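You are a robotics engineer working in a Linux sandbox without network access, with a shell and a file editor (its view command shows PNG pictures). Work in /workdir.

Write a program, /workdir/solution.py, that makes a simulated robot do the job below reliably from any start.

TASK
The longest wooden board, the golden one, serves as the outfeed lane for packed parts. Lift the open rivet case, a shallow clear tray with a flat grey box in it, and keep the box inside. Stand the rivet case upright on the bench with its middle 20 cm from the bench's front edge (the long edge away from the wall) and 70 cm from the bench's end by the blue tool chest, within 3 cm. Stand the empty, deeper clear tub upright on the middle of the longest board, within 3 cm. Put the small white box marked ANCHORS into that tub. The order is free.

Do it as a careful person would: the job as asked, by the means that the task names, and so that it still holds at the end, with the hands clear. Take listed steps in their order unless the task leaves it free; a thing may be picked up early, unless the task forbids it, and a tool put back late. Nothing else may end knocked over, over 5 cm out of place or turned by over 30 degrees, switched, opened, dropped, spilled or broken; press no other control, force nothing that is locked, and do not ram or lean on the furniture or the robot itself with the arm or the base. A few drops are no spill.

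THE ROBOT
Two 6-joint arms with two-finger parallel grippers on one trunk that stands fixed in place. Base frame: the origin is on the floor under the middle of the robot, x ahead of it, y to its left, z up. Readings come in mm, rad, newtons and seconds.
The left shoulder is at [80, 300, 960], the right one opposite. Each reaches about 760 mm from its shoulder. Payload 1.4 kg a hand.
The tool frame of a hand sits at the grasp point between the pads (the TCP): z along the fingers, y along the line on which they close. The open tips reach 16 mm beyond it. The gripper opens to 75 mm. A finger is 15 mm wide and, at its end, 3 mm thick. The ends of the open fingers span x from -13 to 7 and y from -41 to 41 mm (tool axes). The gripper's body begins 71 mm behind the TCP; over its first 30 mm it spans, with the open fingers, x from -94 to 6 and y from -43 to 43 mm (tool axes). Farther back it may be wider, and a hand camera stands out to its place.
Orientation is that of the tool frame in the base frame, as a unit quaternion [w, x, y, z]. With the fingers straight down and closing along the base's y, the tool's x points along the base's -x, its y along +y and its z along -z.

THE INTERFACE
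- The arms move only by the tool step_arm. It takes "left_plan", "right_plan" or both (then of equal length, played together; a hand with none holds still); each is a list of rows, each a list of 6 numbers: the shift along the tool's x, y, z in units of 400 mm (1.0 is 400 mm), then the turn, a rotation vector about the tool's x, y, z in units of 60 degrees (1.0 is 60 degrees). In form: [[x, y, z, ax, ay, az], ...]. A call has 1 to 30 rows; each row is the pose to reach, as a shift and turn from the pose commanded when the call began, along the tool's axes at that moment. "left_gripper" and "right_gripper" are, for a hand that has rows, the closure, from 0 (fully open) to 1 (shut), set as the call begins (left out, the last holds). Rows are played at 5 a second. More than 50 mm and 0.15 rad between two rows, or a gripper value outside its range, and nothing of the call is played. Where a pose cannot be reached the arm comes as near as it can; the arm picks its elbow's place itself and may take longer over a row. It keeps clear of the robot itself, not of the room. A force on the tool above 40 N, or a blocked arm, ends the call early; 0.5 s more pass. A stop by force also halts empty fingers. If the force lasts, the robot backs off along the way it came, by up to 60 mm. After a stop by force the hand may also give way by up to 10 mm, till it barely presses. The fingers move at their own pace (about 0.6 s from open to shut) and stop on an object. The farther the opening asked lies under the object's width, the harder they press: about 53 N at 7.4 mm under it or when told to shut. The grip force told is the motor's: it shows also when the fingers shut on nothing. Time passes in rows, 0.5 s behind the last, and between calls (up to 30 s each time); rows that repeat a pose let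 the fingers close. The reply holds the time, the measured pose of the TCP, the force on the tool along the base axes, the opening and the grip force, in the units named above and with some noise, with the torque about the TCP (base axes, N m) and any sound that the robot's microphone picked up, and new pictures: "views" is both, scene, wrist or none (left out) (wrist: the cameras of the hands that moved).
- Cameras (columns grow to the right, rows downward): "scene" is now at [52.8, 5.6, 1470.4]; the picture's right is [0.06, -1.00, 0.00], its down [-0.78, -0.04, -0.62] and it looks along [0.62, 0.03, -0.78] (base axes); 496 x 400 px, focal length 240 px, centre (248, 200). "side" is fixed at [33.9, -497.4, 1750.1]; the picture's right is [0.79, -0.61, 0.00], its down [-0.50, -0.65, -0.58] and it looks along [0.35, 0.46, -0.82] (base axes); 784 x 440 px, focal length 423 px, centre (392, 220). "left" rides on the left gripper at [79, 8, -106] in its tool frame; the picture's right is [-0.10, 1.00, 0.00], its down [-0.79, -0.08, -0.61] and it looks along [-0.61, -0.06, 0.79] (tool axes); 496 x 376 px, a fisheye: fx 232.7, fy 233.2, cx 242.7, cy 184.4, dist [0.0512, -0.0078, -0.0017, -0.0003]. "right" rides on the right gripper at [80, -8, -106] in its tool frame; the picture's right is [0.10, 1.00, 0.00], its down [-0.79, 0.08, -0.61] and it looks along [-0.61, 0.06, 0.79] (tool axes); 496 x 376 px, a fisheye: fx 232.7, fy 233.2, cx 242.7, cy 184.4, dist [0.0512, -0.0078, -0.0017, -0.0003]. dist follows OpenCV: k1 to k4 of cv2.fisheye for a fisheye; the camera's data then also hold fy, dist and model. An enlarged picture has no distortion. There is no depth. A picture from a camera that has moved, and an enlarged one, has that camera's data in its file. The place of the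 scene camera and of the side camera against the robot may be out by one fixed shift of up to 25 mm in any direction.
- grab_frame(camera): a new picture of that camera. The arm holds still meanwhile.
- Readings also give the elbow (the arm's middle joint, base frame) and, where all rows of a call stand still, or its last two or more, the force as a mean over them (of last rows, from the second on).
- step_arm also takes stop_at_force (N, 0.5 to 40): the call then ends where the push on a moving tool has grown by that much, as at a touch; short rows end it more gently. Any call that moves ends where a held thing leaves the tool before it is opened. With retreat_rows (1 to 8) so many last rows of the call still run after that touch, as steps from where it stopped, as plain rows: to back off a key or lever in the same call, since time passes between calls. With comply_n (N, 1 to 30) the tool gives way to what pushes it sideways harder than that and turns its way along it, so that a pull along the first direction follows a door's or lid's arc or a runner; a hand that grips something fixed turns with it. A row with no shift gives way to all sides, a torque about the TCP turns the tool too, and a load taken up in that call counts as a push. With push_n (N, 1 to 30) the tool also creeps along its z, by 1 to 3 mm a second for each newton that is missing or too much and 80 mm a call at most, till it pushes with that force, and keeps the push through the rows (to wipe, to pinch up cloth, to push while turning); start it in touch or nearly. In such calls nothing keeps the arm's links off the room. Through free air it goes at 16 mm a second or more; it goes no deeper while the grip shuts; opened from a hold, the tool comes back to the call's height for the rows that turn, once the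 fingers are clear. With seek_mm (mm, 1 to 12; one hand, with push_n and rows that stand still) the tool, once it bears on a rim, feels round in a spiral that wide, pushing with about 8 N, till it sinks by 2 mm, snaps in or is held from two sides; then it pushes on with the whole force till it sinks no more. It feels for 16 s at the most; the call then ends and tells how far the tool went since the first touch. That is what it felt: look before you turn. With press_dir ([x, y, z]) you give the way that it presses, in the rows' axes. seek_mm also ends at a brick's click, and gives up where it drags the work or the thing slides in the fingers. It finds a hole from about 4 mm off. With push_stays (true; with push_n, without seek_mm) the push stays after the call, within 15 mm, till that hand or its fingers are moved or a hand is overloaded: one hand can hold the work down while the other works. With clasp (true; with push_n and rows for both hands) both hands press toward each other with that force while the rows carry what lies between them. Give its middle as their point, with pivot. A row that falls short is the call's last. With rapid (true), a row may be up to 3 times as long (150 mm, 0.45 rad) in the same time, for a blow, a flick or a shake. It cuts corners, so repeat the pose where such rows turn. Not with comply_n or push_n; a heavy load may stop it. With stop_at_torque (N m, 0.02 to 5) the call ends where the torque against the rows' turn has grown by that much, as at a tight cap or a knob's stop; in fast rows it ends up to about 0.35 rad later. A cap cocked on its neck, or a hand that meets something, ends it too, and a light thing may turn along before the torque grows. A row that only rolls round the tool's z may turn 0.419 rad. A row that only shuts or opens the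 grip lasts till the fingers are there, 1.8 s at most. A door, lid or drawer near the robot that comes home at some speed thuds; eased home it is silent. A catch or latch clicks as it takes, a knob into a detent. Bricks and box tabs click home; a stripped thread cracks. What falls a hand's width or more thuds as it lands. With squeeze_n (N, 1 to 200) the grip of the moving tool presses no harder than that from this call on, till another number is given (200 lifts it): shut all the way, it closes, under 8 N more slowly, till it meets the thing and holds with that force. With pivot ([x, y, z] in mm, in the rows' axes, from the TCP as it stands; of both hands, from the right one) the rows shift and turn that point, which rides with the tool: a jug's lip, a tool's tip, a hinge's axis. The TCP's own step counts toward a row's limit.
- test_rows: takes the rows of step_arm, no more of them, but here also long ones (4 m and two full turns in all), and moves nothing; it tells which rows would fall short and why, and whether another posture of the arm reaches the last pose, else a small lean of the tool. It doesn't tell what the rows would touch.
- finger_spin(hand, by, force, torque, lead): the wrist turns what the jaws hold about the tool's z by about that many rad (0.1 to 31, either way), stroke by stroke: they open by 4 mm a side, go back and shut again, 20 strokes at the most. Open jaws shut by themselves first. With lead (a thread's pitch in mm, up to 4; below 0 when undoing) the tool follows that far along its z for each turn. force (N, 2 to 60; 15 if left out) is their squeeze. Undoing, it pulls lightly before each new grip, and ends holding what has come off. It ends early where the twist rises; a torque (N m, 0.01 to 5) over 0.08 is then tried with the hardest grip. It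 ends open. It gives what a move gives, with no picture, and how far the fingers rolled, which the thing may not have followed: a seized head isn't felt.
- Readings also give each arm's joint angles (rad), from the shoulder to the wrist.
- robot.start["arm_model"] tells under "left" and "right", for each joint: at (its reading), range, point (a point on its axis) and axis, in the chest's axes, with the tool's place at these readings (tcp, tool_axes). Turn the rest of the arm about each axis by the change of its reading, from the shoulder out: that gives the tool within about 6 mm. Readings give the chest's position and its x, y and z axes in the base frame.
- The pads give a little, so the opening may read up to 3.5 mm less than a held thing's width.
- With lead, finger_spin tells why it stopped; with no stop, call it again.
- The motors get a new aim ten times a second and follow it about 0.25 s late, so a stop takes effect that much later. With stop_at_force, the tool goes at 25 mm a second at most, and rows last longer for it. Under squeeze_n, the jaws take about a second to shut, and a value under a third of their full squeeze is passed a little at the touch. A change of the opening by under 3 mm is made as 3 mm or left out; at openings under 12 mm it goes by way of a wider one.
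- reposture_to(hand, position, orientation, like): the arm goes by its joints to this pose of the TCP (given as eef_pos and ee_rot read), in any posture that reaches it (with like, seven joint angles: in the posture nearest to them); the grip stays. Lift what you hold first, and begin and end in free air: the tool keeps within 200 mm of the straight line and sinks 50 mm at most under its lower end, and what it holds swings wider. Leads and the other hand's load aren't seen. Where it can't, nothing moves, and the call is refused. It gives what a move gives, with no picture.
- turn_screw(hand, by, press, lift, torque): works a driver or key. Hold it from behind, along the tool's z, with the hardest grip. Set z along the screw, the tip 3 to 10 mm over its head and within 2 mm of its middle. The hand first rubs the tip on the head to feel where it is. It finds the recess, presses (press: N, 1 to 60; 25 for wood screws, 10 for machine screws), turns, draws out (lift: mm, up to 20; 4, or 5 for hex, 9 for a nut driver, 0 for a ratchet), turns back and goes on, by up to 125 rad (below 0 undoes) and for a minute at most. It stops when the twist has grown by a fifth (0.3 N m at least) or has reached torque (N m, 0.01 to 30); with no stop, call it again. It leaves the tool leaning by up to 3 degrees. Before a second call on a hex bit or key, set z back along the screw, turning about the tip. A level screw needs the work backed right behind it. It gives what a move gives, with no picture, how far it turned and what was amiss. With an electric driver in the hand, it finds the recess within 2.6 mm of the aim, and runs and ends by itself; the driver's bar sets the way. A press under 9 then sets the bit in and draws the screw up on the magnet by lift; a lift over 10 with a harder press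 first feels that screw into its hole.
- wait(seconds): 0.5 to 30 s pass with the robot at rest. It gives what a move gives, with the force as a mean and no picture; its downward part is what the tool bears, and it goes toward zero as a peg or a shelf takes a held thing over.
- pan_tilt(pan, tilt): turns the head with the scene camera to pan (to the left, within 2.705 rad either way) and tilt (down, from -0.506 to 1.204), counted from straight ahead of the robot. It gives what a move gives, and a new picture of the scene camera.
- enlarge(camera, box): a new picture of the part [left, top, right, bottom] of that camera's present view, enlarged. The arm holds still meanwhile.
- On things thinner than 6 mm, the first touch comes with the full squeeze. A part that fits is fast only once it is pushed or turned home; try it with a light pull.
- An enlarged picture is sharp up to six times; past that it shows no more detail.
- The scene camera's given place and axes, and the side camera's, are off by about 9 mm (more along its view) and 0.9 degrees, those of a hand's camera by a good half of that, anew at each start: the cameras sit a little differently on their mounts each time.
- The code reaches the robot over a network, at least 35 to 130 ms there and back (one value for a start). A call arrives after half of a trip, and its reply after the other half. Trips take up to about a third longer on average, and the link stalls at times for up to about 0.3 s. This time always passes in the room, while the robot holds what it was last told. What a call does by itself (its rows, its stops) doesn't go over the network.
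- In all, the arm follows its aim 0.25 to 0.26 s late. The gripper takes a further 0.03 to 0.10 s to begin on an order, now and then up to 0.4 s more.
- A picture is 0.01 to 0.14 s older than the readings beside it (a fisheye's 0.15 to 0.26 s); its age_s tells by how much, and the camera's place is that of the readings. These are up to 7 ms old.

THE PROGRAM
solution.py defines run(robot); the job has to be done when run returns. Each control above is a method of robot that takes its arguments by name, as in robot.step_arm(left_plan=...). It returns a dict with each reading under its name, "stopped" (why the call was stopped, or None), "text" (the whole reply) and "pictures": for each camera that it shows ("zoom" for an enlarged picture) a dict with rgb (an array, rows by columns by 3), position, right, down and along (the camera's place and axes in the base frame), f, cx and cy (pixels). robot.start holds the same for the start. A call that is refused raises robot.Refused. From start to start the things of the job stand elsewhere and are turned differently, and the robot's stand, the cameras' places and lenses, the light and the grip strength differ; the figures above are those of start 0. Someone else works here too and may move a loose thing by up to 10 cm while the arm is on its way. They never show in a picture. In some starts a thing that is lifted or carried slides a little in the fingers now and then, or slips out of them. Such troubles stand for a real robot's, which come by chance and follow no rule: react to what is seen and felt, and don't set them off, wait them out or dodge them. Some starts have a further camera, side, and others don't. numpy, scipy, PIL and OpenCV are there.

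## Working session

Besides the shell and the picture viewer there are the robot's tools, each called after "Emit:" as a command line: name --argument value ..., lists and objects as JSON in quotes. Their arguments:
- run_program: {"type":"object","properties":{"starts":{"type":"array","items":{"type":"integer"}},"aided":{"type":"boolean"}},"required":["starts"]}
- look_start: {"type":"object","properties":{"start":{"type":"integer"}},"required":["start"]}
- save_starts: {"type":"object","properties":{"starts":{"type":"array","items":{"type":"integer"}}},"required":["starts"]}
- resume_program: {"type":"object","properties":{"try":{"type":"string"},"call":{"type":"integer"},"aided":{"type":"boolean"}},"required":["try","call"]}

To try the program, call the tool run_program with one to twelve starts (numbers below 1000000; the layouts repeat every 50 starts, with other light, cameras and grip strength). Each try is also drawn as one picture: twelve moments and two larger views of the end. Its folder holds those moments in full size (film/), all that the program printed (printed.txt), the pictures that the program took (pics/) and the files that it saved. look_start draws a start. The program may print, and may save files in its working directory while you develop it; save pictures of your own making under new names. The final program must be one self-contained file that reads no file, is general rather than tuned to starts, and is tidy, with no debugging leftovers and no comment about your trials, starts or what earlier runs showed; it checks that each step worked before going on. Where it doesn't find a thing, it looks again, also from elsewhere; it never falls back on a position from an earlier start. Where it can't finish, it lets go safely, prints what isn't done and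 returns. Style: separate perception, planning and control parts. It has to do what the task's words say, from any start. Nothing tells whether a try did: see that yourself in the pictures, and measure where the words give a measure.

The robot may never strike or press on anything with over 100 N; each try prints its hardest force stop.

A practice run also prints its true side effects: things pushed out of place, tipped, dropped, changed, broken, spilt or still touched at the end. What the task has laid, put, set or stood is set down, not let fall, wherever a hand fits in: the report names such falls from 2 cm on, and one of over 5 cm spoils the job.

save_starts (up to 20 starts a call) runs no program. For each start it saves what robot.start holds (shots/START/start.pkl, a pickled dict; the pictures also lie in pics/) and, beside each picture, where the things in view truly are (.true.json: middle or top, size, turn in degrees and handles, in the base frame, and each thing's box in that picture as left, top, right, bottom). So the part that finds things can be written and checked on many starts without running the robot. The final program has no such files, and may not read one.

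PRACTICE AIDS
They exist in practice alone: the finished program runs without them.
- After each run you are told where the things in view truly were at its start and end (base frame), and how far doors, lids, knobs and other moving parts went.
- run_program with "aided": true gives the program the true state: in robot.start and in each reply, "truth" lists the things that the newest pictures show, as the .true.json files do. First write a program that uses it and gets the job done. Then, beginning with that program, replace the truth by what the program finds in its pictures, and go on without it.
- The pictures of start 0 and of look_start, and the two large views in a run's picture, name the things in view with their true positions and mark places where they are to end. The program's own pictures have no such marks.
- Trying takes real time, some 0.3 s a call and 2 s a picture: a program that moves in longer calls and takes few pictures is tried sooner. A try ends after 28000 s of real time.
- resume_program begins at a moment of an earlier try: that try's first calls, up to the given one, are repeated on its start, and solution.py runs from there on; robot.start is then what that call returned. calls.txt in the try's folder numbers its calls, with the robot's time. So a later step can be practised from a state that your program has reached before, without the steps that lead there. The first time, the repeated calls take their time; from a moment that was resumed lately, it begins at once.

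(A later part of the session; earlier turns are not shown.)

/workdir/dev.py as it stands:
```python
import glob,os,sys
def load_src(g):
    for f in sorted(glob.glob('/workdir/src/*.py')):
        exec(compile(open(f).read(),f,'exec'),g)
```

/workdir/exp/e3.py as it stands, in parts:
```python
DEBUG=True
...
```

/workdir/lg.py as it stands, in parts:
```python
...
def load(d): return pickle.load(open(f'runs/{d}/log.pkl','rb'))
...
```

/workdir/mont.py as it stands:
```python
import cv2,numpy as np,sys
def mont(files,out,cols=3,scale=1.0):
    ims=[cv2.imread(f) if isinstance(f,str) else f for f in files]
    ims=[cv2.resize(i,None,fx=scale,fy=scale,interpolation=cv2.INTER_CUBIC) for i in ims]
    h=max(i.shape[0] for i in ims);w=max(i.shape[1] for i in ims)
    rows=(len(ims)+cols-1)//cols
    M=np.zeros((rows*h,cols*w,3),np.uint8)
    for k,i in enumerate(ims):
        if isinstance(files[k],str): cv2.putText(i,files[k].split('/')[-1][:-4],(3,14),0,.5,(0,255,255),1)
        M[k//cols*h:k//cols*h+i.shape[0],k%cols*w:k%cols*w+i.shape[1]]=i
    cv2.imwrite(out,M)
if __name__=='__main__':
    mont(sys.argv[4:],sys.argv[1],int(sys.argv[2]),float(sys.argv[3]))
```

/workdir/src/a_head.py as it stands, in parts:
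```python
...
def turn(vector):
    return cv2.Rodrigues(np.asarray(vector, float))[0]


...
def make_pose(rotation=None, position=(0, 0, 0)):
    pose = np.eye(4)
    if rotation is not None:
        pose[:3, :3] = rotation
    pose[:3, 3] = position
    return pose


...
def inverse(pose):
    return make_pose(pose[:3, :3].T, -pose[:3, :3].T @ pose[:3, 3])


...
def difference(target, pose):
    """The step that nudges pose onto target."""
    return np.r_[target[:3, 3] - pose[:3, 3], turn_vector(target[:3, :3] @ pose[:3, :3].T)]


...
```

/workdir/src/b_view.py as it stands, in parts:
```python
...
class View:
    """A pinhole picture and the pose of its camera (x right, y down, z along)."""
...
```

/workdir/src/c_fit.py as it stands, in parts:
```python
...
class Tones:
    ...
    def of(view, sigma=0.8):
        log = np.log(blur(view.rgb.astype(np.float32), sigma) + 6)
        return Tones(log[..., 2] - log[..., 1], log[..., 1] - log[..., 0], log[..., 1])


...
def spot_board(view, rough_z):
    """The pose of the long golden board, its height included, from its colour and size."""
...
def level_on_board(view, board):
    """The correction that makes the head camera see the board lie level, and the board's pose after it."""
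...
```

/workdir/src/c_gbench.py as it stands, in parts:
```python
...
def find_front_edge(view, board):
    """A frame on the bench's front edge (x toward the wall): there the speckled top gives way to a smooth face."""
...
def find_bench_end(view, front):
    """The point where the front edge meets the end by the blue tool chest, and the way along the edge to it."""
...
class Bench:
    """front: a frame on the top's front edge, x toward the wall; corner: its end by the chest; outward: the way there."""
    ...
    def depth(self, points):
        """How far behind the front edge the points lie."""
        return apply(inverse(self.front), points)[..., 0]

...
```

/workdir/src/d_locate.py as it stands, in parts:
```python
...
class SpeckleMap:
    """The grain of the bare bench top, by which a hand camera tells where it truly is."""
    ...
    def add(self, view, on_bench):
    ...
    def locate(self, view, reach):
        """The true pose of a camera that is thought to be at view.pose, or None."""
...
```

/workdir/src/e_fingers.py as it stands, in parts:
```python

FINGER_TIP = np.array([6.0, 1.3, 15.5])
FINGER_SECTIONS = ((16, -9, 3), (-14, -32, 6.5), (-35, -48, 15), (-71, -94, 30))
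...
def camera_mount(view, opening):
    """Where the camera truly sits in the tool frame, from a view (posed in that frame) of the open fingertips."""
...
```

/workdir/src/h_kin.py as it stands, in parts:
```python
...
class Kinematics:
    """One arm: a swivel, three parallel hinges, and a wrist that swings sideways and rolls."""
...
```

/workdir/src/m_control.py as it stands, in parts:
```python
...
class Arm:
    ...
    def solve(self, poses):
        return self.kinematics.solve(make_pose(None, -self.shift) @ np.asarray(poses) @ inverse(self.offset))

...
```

View /workdir/view/fing.png

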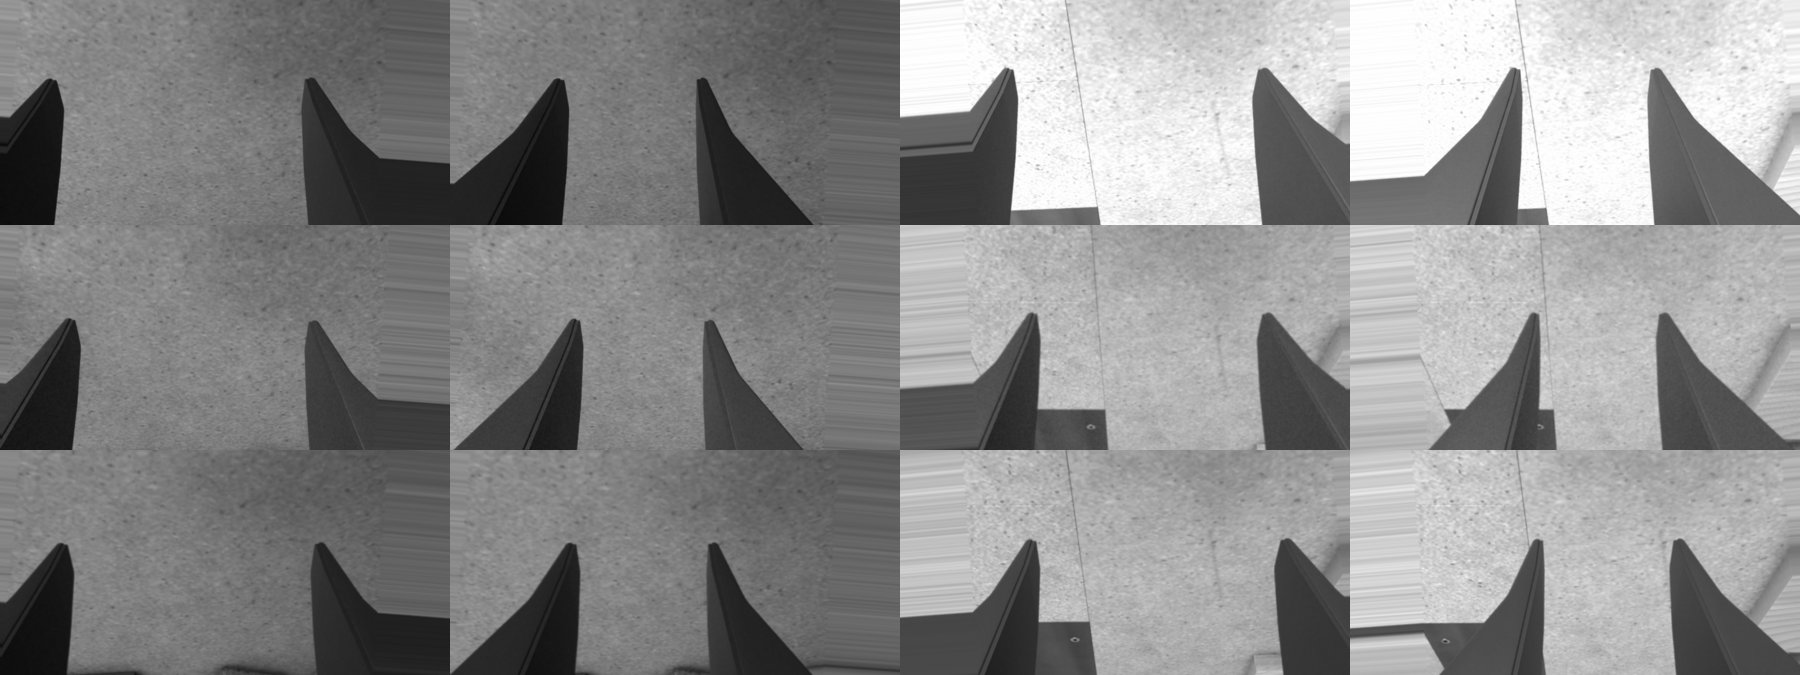

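```bash
cd /workdir && sed -i 's/FINGER_TIP = np.array(\[6.0, 1.3, 15.5\])/FINGER_TIP = np.array([6.0, 1.65, 15.5])/' src/e_fingers.py && cat > t14.py <<'EOF'
import dev,lg,sys,glob,pickle,time
from mont import mont
dev.load_src(globals());DEBUG=False
np.set_printoptions(precision=1,suppress=True,linewidth=250)
S=pickle.load(open('scans.pkl','rb'))
ims=[]
for d,e in S.items():
    base,V=View(**e['base']),View(**e['V'])
    corr,fit=level_on_board(V,spot_board(base,930))
    V.pose=corr@V.pose;base.pose=corr@base.pose
    F=find_front_edge(V,fit.pose)
    B=Bench(F,*find_bench_end(base,F),fit.pose)
    bx,by,z=B.board[:3,3]
    M=SpeckleMap(z,(bx-220,by-340),(bx+160,by+490))
    M.add(V,lambda p:B.depth(p)>4)
    L=lg.load(d)
    idx=[k for k,e in enumerate(L) if e[0]=='note:fing']
    for k in idx[::2]:
        kw=L[k][1];v=View.of(L[k+1][2]['pictures']['zoom']);v.pose=inverse(kw['measured'])@v.pose
        m=camera_mount(v,kw['opening'])
        w=View.of(L[k+2][2]['pictures']['zoom'])
        rel=inverse(View.of(L[k+1][2]['pictures']['zoom']).pose)@w.pose
        if d=='004_start1':print(w.f,w.centre,w.size,difference(rel,np.eye(4))*[1,1,1,57,57,57])
        w.pose=kw['measured']@m@rel
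        t=time.time();DEBUG=True
        p=M.locate(w,45);DEBUG=False
        if p is not None:
            T=p@inverse(m@rel);off=inverse(kw['measured'])@T
            print(d,kw['side'],'world diff',difference(T,kw['measured'])*[1,1,1,57,57,57],'%.1fs'%(time.time()-t))
        else: print(d,kw['side'],'FAIL')
        ims.append(np.ascontiguousarray(w.rgb[...,::-1]))
mont(ims,'view/wide.png',6,.6)
EOF
python3 t14.py | paste - -
```

```text
181.7 [246.6 339.9] (496, 496) [ 0.  0.  0.  0. -0. -0.]	   locate 0 378
004_start1 left world diff [  5.4  -1.9 -13.9  -1.5   1.3   1. ] 0.7s	181.7 [246.6 339.9] (496, 496) [ 0.  0.  0. -0. -0.  0.]
004_start1 right FAIL	004_start10 left FAIL
004_start10 right FAIL	   locate 0 418
004_start11 left world diff [ -1.3   0.7 -14.2   2.    2.8   3.4] 0.7s	004_start11 right FAIL
   locate 0 405	004_start13 left world diff [-6.9  0.5 10.3  1.   2.1 -1.2] 0.7s
   locate 0 250	004_start13 right world diff [-7.3  1.9 11.  -1.4 -0.5  1.4] 0.5s
   locate 0 378	004_start17 left world diff [  9.   -1.3 -10.1   0.3   0.3   1.4] 0.8s
004_start17 right FAIL	   locate 0 402
004_start3 left world diff [ 8.4  2.2 -0.4  0.5 -0.8 -1.1] 0.6s	004_start3 right FAIL
   locate 0 326	004_start4 left world diff [-1.3  0.1 -3.5  0.2 -0.6  0. ] 0.6s
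   locate 0 309	004_start4 right world diff [-0.8  6.3 -5.6  0.9 -0.4  0.5] 0.6s
   locate 0 402	004_start6 left world diff [  9.7  -6.8 -12.8   2.3   2.   -1.2] 0.7s
   locate 0 202	004_start6 right world diff [  9.6 -10.9 -11.7   0.3  -1.    0.7] 0.5s
   locate 0 444	004_start8 left world diff [-5.1  9.8  3.6  0.8 -0.9 -2.7] 0.6s
   locate 0 188	004_start8 right world diff [-8.8 16.2 -1.7  1.3  1.3  4.1] 0.5s
```

View /workdir/view/wide.png

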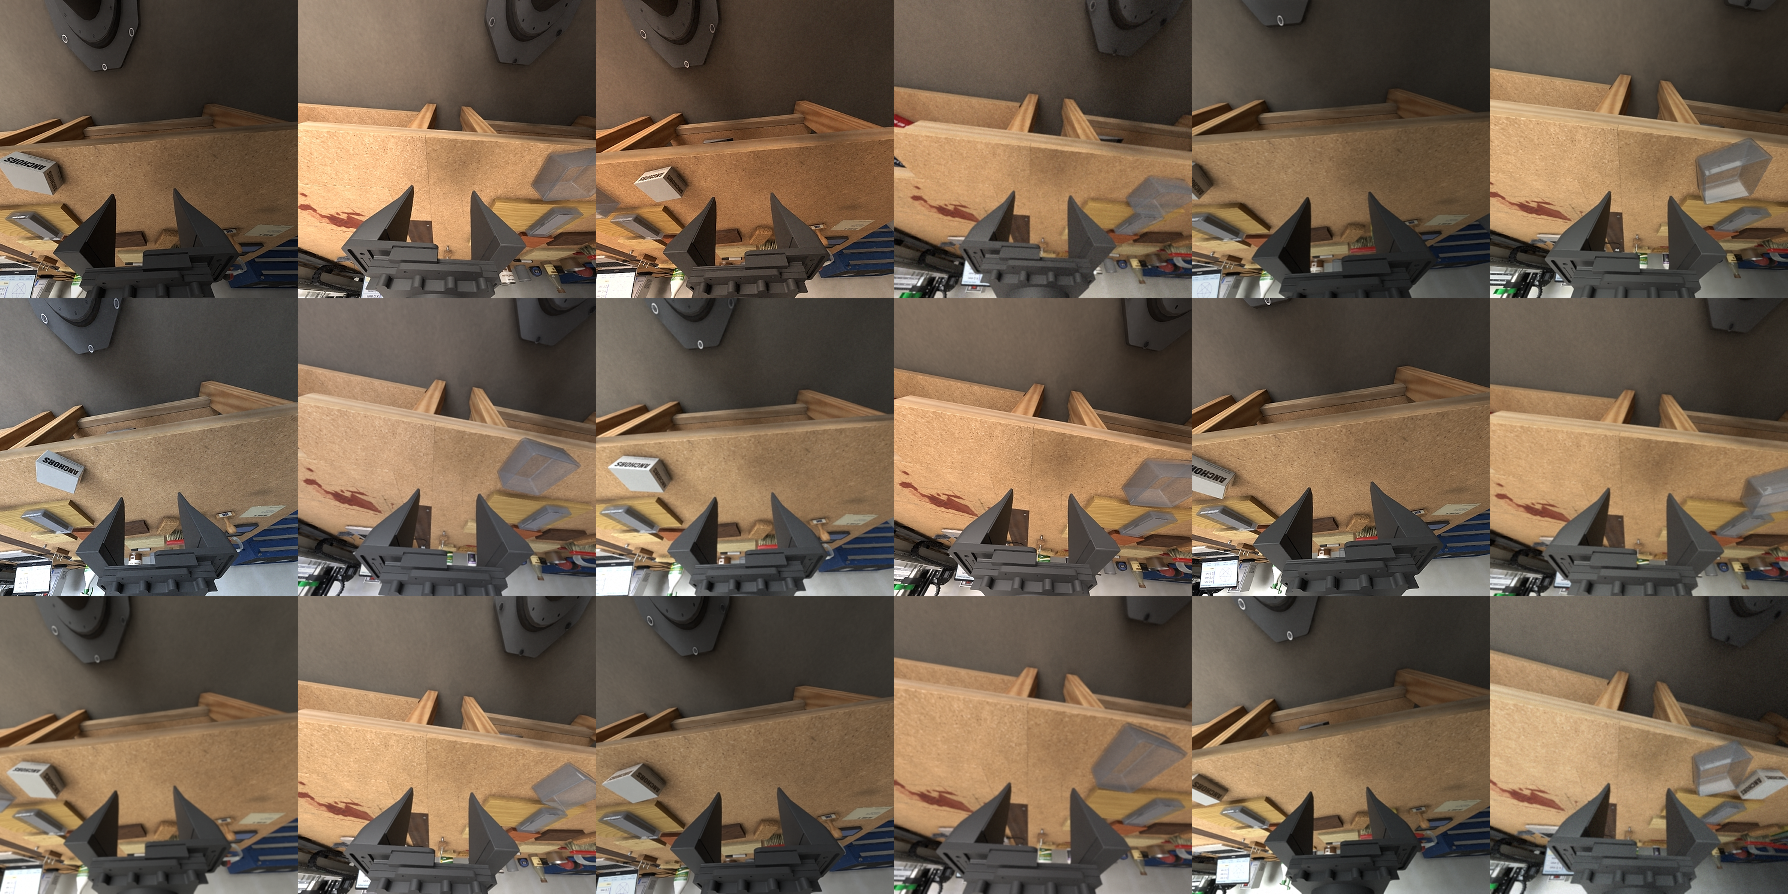

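```bash
cd /workdir && cat > t8.py <<'EOF'
import dev,lg,sys,glob
dev.load_src(globals());DEBUG=False
np.set_printoptions(precision=2,suppress=True,linewidth=200)
def meas(r,s):
    w,x,y,z=r[s+'_ee_rot'];return make_pose(Rotation.from_quat([x,y,z,w]).as_matrix(),r[s+'_eef_pos'])
R=[];per={}
for d in sorted(glob.glob('runs/004_*')):
    d=d.split('/')[1]
    L=lg.load(d);S=L[0][2]
    if len(L)<5: continue
    for s in ('left','right'):
        K=Kinematics(S,s);cmd=meas(S,s);qp=K.solve([cmd])[0][0];cp=qp
        for n,kw,r in L:
            if n=='step_arm' and s+'_plan' in kw:
                row=np.array(kw[s+'_plan'][-1]);cmd=cmd@make_pose(turn(row[3:]*np.radians(60)),row[:3]*400)
                qc=K.solve([cmd])[0][0];q=K.solve([meas(r,s)])[0][0]
                far=abs(np.degrees(qc[1]))
                R.append((len(kw[s+'_plan']),np.degrees(qc-qp),np.degrees(qc-q),np.degrees(qc-cp),d+s));qp=q;cp=qc
n=np.array([r[0] for r in R]);pull=np.array([r[1] for r in R]);lag=np.array([r[2] for r in R]);dc=np.array([r[3] for r in R]);who=np.array([r[4] for r in R])
for j in range(6):
    print('joint',j)
    for lo,hi in ((0,.15),(.15,.3),(.3,.5),(.5,.8),(.8,1.2),(1.2,2),(2,4),(4,15),(15,99)):
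        m=(abs(pull[:,j])>=lo)&(abs(pull[:,j])<hi)&((n<6)|(lo>=15))
        if m.sum()>3:
            sg=np.sign(pull[m,j]);v=lag[m,j]*sg
            print('   pull %.2f n %3d lag %.2f sd %.2f  (+ %.2f  - %.2f)'%(abs(pull[m,j]).mean(),m.sum(),v.mean(),v.std(),v[sg>0].mean() if (sg>0).any() else 0,v[sg<0].mean() if (sg<0).any() else 0))
for w in sorted(set(who)):
    m=(who==w)
    print(w,np.array([np.mean((lag[:,j]*np.sign(pull[:,j]))[m&(abs(pull[:,j])>1)]) for j in range(6)]),np.array([np.mean(lag[m,j]) for j in range(6)]))
EOF
python3 t8.py 2>/dev/null
```

```text
joint 0
   pull 0.07 n  32 lag 0.02 sd 0.10  (+ 0.00  - 0.05)
   pull 0.23 n  87 lag 0.15 sd 0.11  (+ 0.13  - 0.16)
   pull 0.37 n  63 lag 0.19 sd 0.10  (+ 0.18  - 0.20)
   pull 0.62 n  21 lag 0.28 sd 0.11  (+ 0.26  - 0.30)
   pull 1.01 n  17 lag 0.25 sd 0.14  (+ 0.29  - 0.12)
   pull 1.52 n  31 lag 0.21 sd 0.13  (+ 0.23  - 0.19)
   pull 52.64 n  52 lag 0.25 sd 0.16  (+ 0.30  - 0.20)
joint 1
   pull 0.20 n   4 lag 0.16 sd 0.05  (+ 0.19  - 0.14)
   pull 0.41 n  28 lag 0.36 sd 0.12  (+ 0.35  - 0.37)
   pull 0.66 n  69 lag 0.54 sd 0.11  (+ 0.52  - 0.57)
   pull 0.97 n  65 lag 0.70 sd 0.22  (+ 0.61  - 0.76)
   pull 1.41 n  35 lag 0.80 sd 0.29  (+ 0.66  - 0.94)
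   pull 3.00 n  18 lag 0.70 sd 0.21  (+ 0.73  - 0.62)
   pull 4.93 n  32 lag 0.65 sd 0.34  (+ 0.57  - 0.76)
   pull 33.38 n  38 lag 0.67 sd 0.27  (+ 0.74  - 0.61)
joint 2
   pull 0.08 n  27 lag 0.04 sd 0.19  (+ 0.06  - 0.02)
   pull 0.23 n  22 lag 0.14 sd 0.22  (+ 0.03  - 0.21)
   pull 0.40 n  41 lag 0.27 sd 0.17  (+ 0.23  - 0.31)
   pull 0.65 n  45 lag 0.29 sd 0.31  (+ 0.21  - 0.31)
   pull 1.01 n  43 lag 0.45 sd 0.28  (+ 0.46  - 0.44)
   pull 1.44 n  30 lag 0.44 sd 0.38  (+ 0.30  - 0.54)
   pull 2.31 n   7 lag 0.46 sd 0.43  (+ 0.00  - 0.46)
   pull 8.13 n  37 lag 0.52 sd 0.51  (+ 0.32  - 0.71)
   pull 26.74 n  52 lag 0.60 sd 0.36  (+ 0.52  - 0.64)
joint 3
   pull 0.08 n  21 lag 0.09 sd 0.16  (+ 0.12  - 0.06)
   pull 0.22 n  43 lag 0.11 sd 0.18  (+ 0.12  - 0.08)
   pull 0.39 n  46 lag 0.21 sd 0.18  (+ 0.17  - 0.25)
   pull 0.62 n  55 lag 0.29 sd 0.21  (+ 0.30  - 0.27)
   pull 0.95 n  25 lag 0.26 sd 0.20  (+ 0.26  - 0.25)
   pull 1.59 n   8 lag 0.29 sd 0.24  (+ 0.23  - 0.38)
   pull 3.34 n  22 lag 0.21 sd 0.32  (+ 0.00  - 0.21)
   pull 5.41 n  32 lag 0.34 sd 0.29  (+ 0.39  - 0.28)
   pull 31.24 n  16 lag 0.29 sd 0.17  (+ 0.29  - 0.00)
joint 4
   pull 0.07 n  48 lag 0.04 sd 0.12  (+ 0.03  - 0.05)
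   pull 0.22 n  52 lag 0.14 sd 0.10  (+ 0.14  - 0.15)
   pull 0.39 n  89 lag 0.22 sd 0.13  (+ 0.19  - 0.25)
   pull 0.61 n  54 lag 0.32 sd 0.17  (+ 0.33  - 0.31)
   pull 0.94 n   9 lag 0.31 sd 0.12  (+ 0.32  - 0.31)
joint 5
   pull 0.08 n  22 lag 0.07 sd 0.11  (+ 0.08  - 0.06)
   pull 0.22 n  56 lag 0.14 sd 0.12  (+ 0.13  - 0.15)
   pull 0.39 n  68 lag 0.20 sd 0.14  (+ 0.23  - 0.17)
   pull 0.62 n  50 lag 0.29 sd 0.16  (+ 0.31  - 0.26)
   pull 0.98 n  24 lag 0.34 sd 0.13  (+ 0.34  - 0.32)
   pull 1.50 n  31 lag 0.37 sd 0.21  (+ 0.40  - 0.33)
   pull 20.77 n  20 lag 0.33 sd 0.18  (+ 0.37  - 0.27)
004_start10left [0.2  0.31 0.31 0.26  nan 0.18] [ 0.03 -0.02 -0.16  0.    0.09 -0.02]
004_start10right [0.18 0.45 0.28 0.2  0.34 0.27] [-0.03 -0.06 -0.15  0.01 -0.08 -0.01]
004_start11left [0.19 0.76 0.54 0.28 0.13 0.12] [-0.01 -0.05 -0.07  0.03 -0.06  0.04]
004_start11right [0.24 0.69 0.61 0.3  0.3  0.32] [-0.09 -0.09 -0.12 -0.06 -0.07 -0.  ]
004_start13left [0.25 0.53 0.45 0.44 0.21 0.37] [-0.07 -0.19 -0.07  0.    0.    0.09]
004_start13right [0.24 0.38 0.37 0.31 0.33 0.35] [ 0.02  0.03 -0.1  -0.04  0.04  0.01]
004_start17left [0.34 0.56 0.59 0.34 0.46 0.46] [ 0.02  0.03 -0.24  0.01  0.01 -0.03]
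004_start17right [0.33 0.79 0.65 0.47 0.22 0.52] [-0.06 -0.16  0.1  -0.18 -0.09  0.01]
004_start1left [0.26 0.5  0.42 0.24 0.08 0.29] [ 0.06  0.02 -0.07 -0.05  0.08  0.05]
004_start1right [0.15 0.48 0.51 0.26 0.27 0.31] [ 0.01  0.03 -0.29  0.08  0.06 -0.03]
004_start3left [0.25 0.68 0.49 0.31 0.41 0.36] [-0.03 -0.26 -0.1   0.02 -0.11 -0.02]
004_start3right [0.12 0.6  0.42 0.43 0.27 0.3 ] [ 0.06  0.01 -0.32  0.09 -0.04  0.03]
004_start4left [0.23 0.5  0.6  0.29 0.36 0.42] [-0.04  0.07 -0.26  0.13 -0.05 -0.07]
004_start4right [0.21 0.53 0.42 0.24 0.2  0.24] [ 0.16 -0.06 -0.1  -0.01  0.16  0.18]
004_start6left [0.21 0.49 0.42 0.33 0.17 0.37] [ 0.01 -0.   -0.15 -0.05 -0.02 -0.02]
004_start6right [0.27 0.69 0.58 0.26 0.26 0.41] [-0.06  0.16 -0.25  0.13 -0.08  0.03]
004_start8left [0.28 0.45 0.49 0.34 0.19 0.31] [ 0.17  0.17 -0.23  0.07  0.12  0.24]
004_start8right [0.29 0.43 0.56 0.26 0.36 0.2 ] [-0.13  0.03 -0.21  0.06 -0.12  0.06]
```

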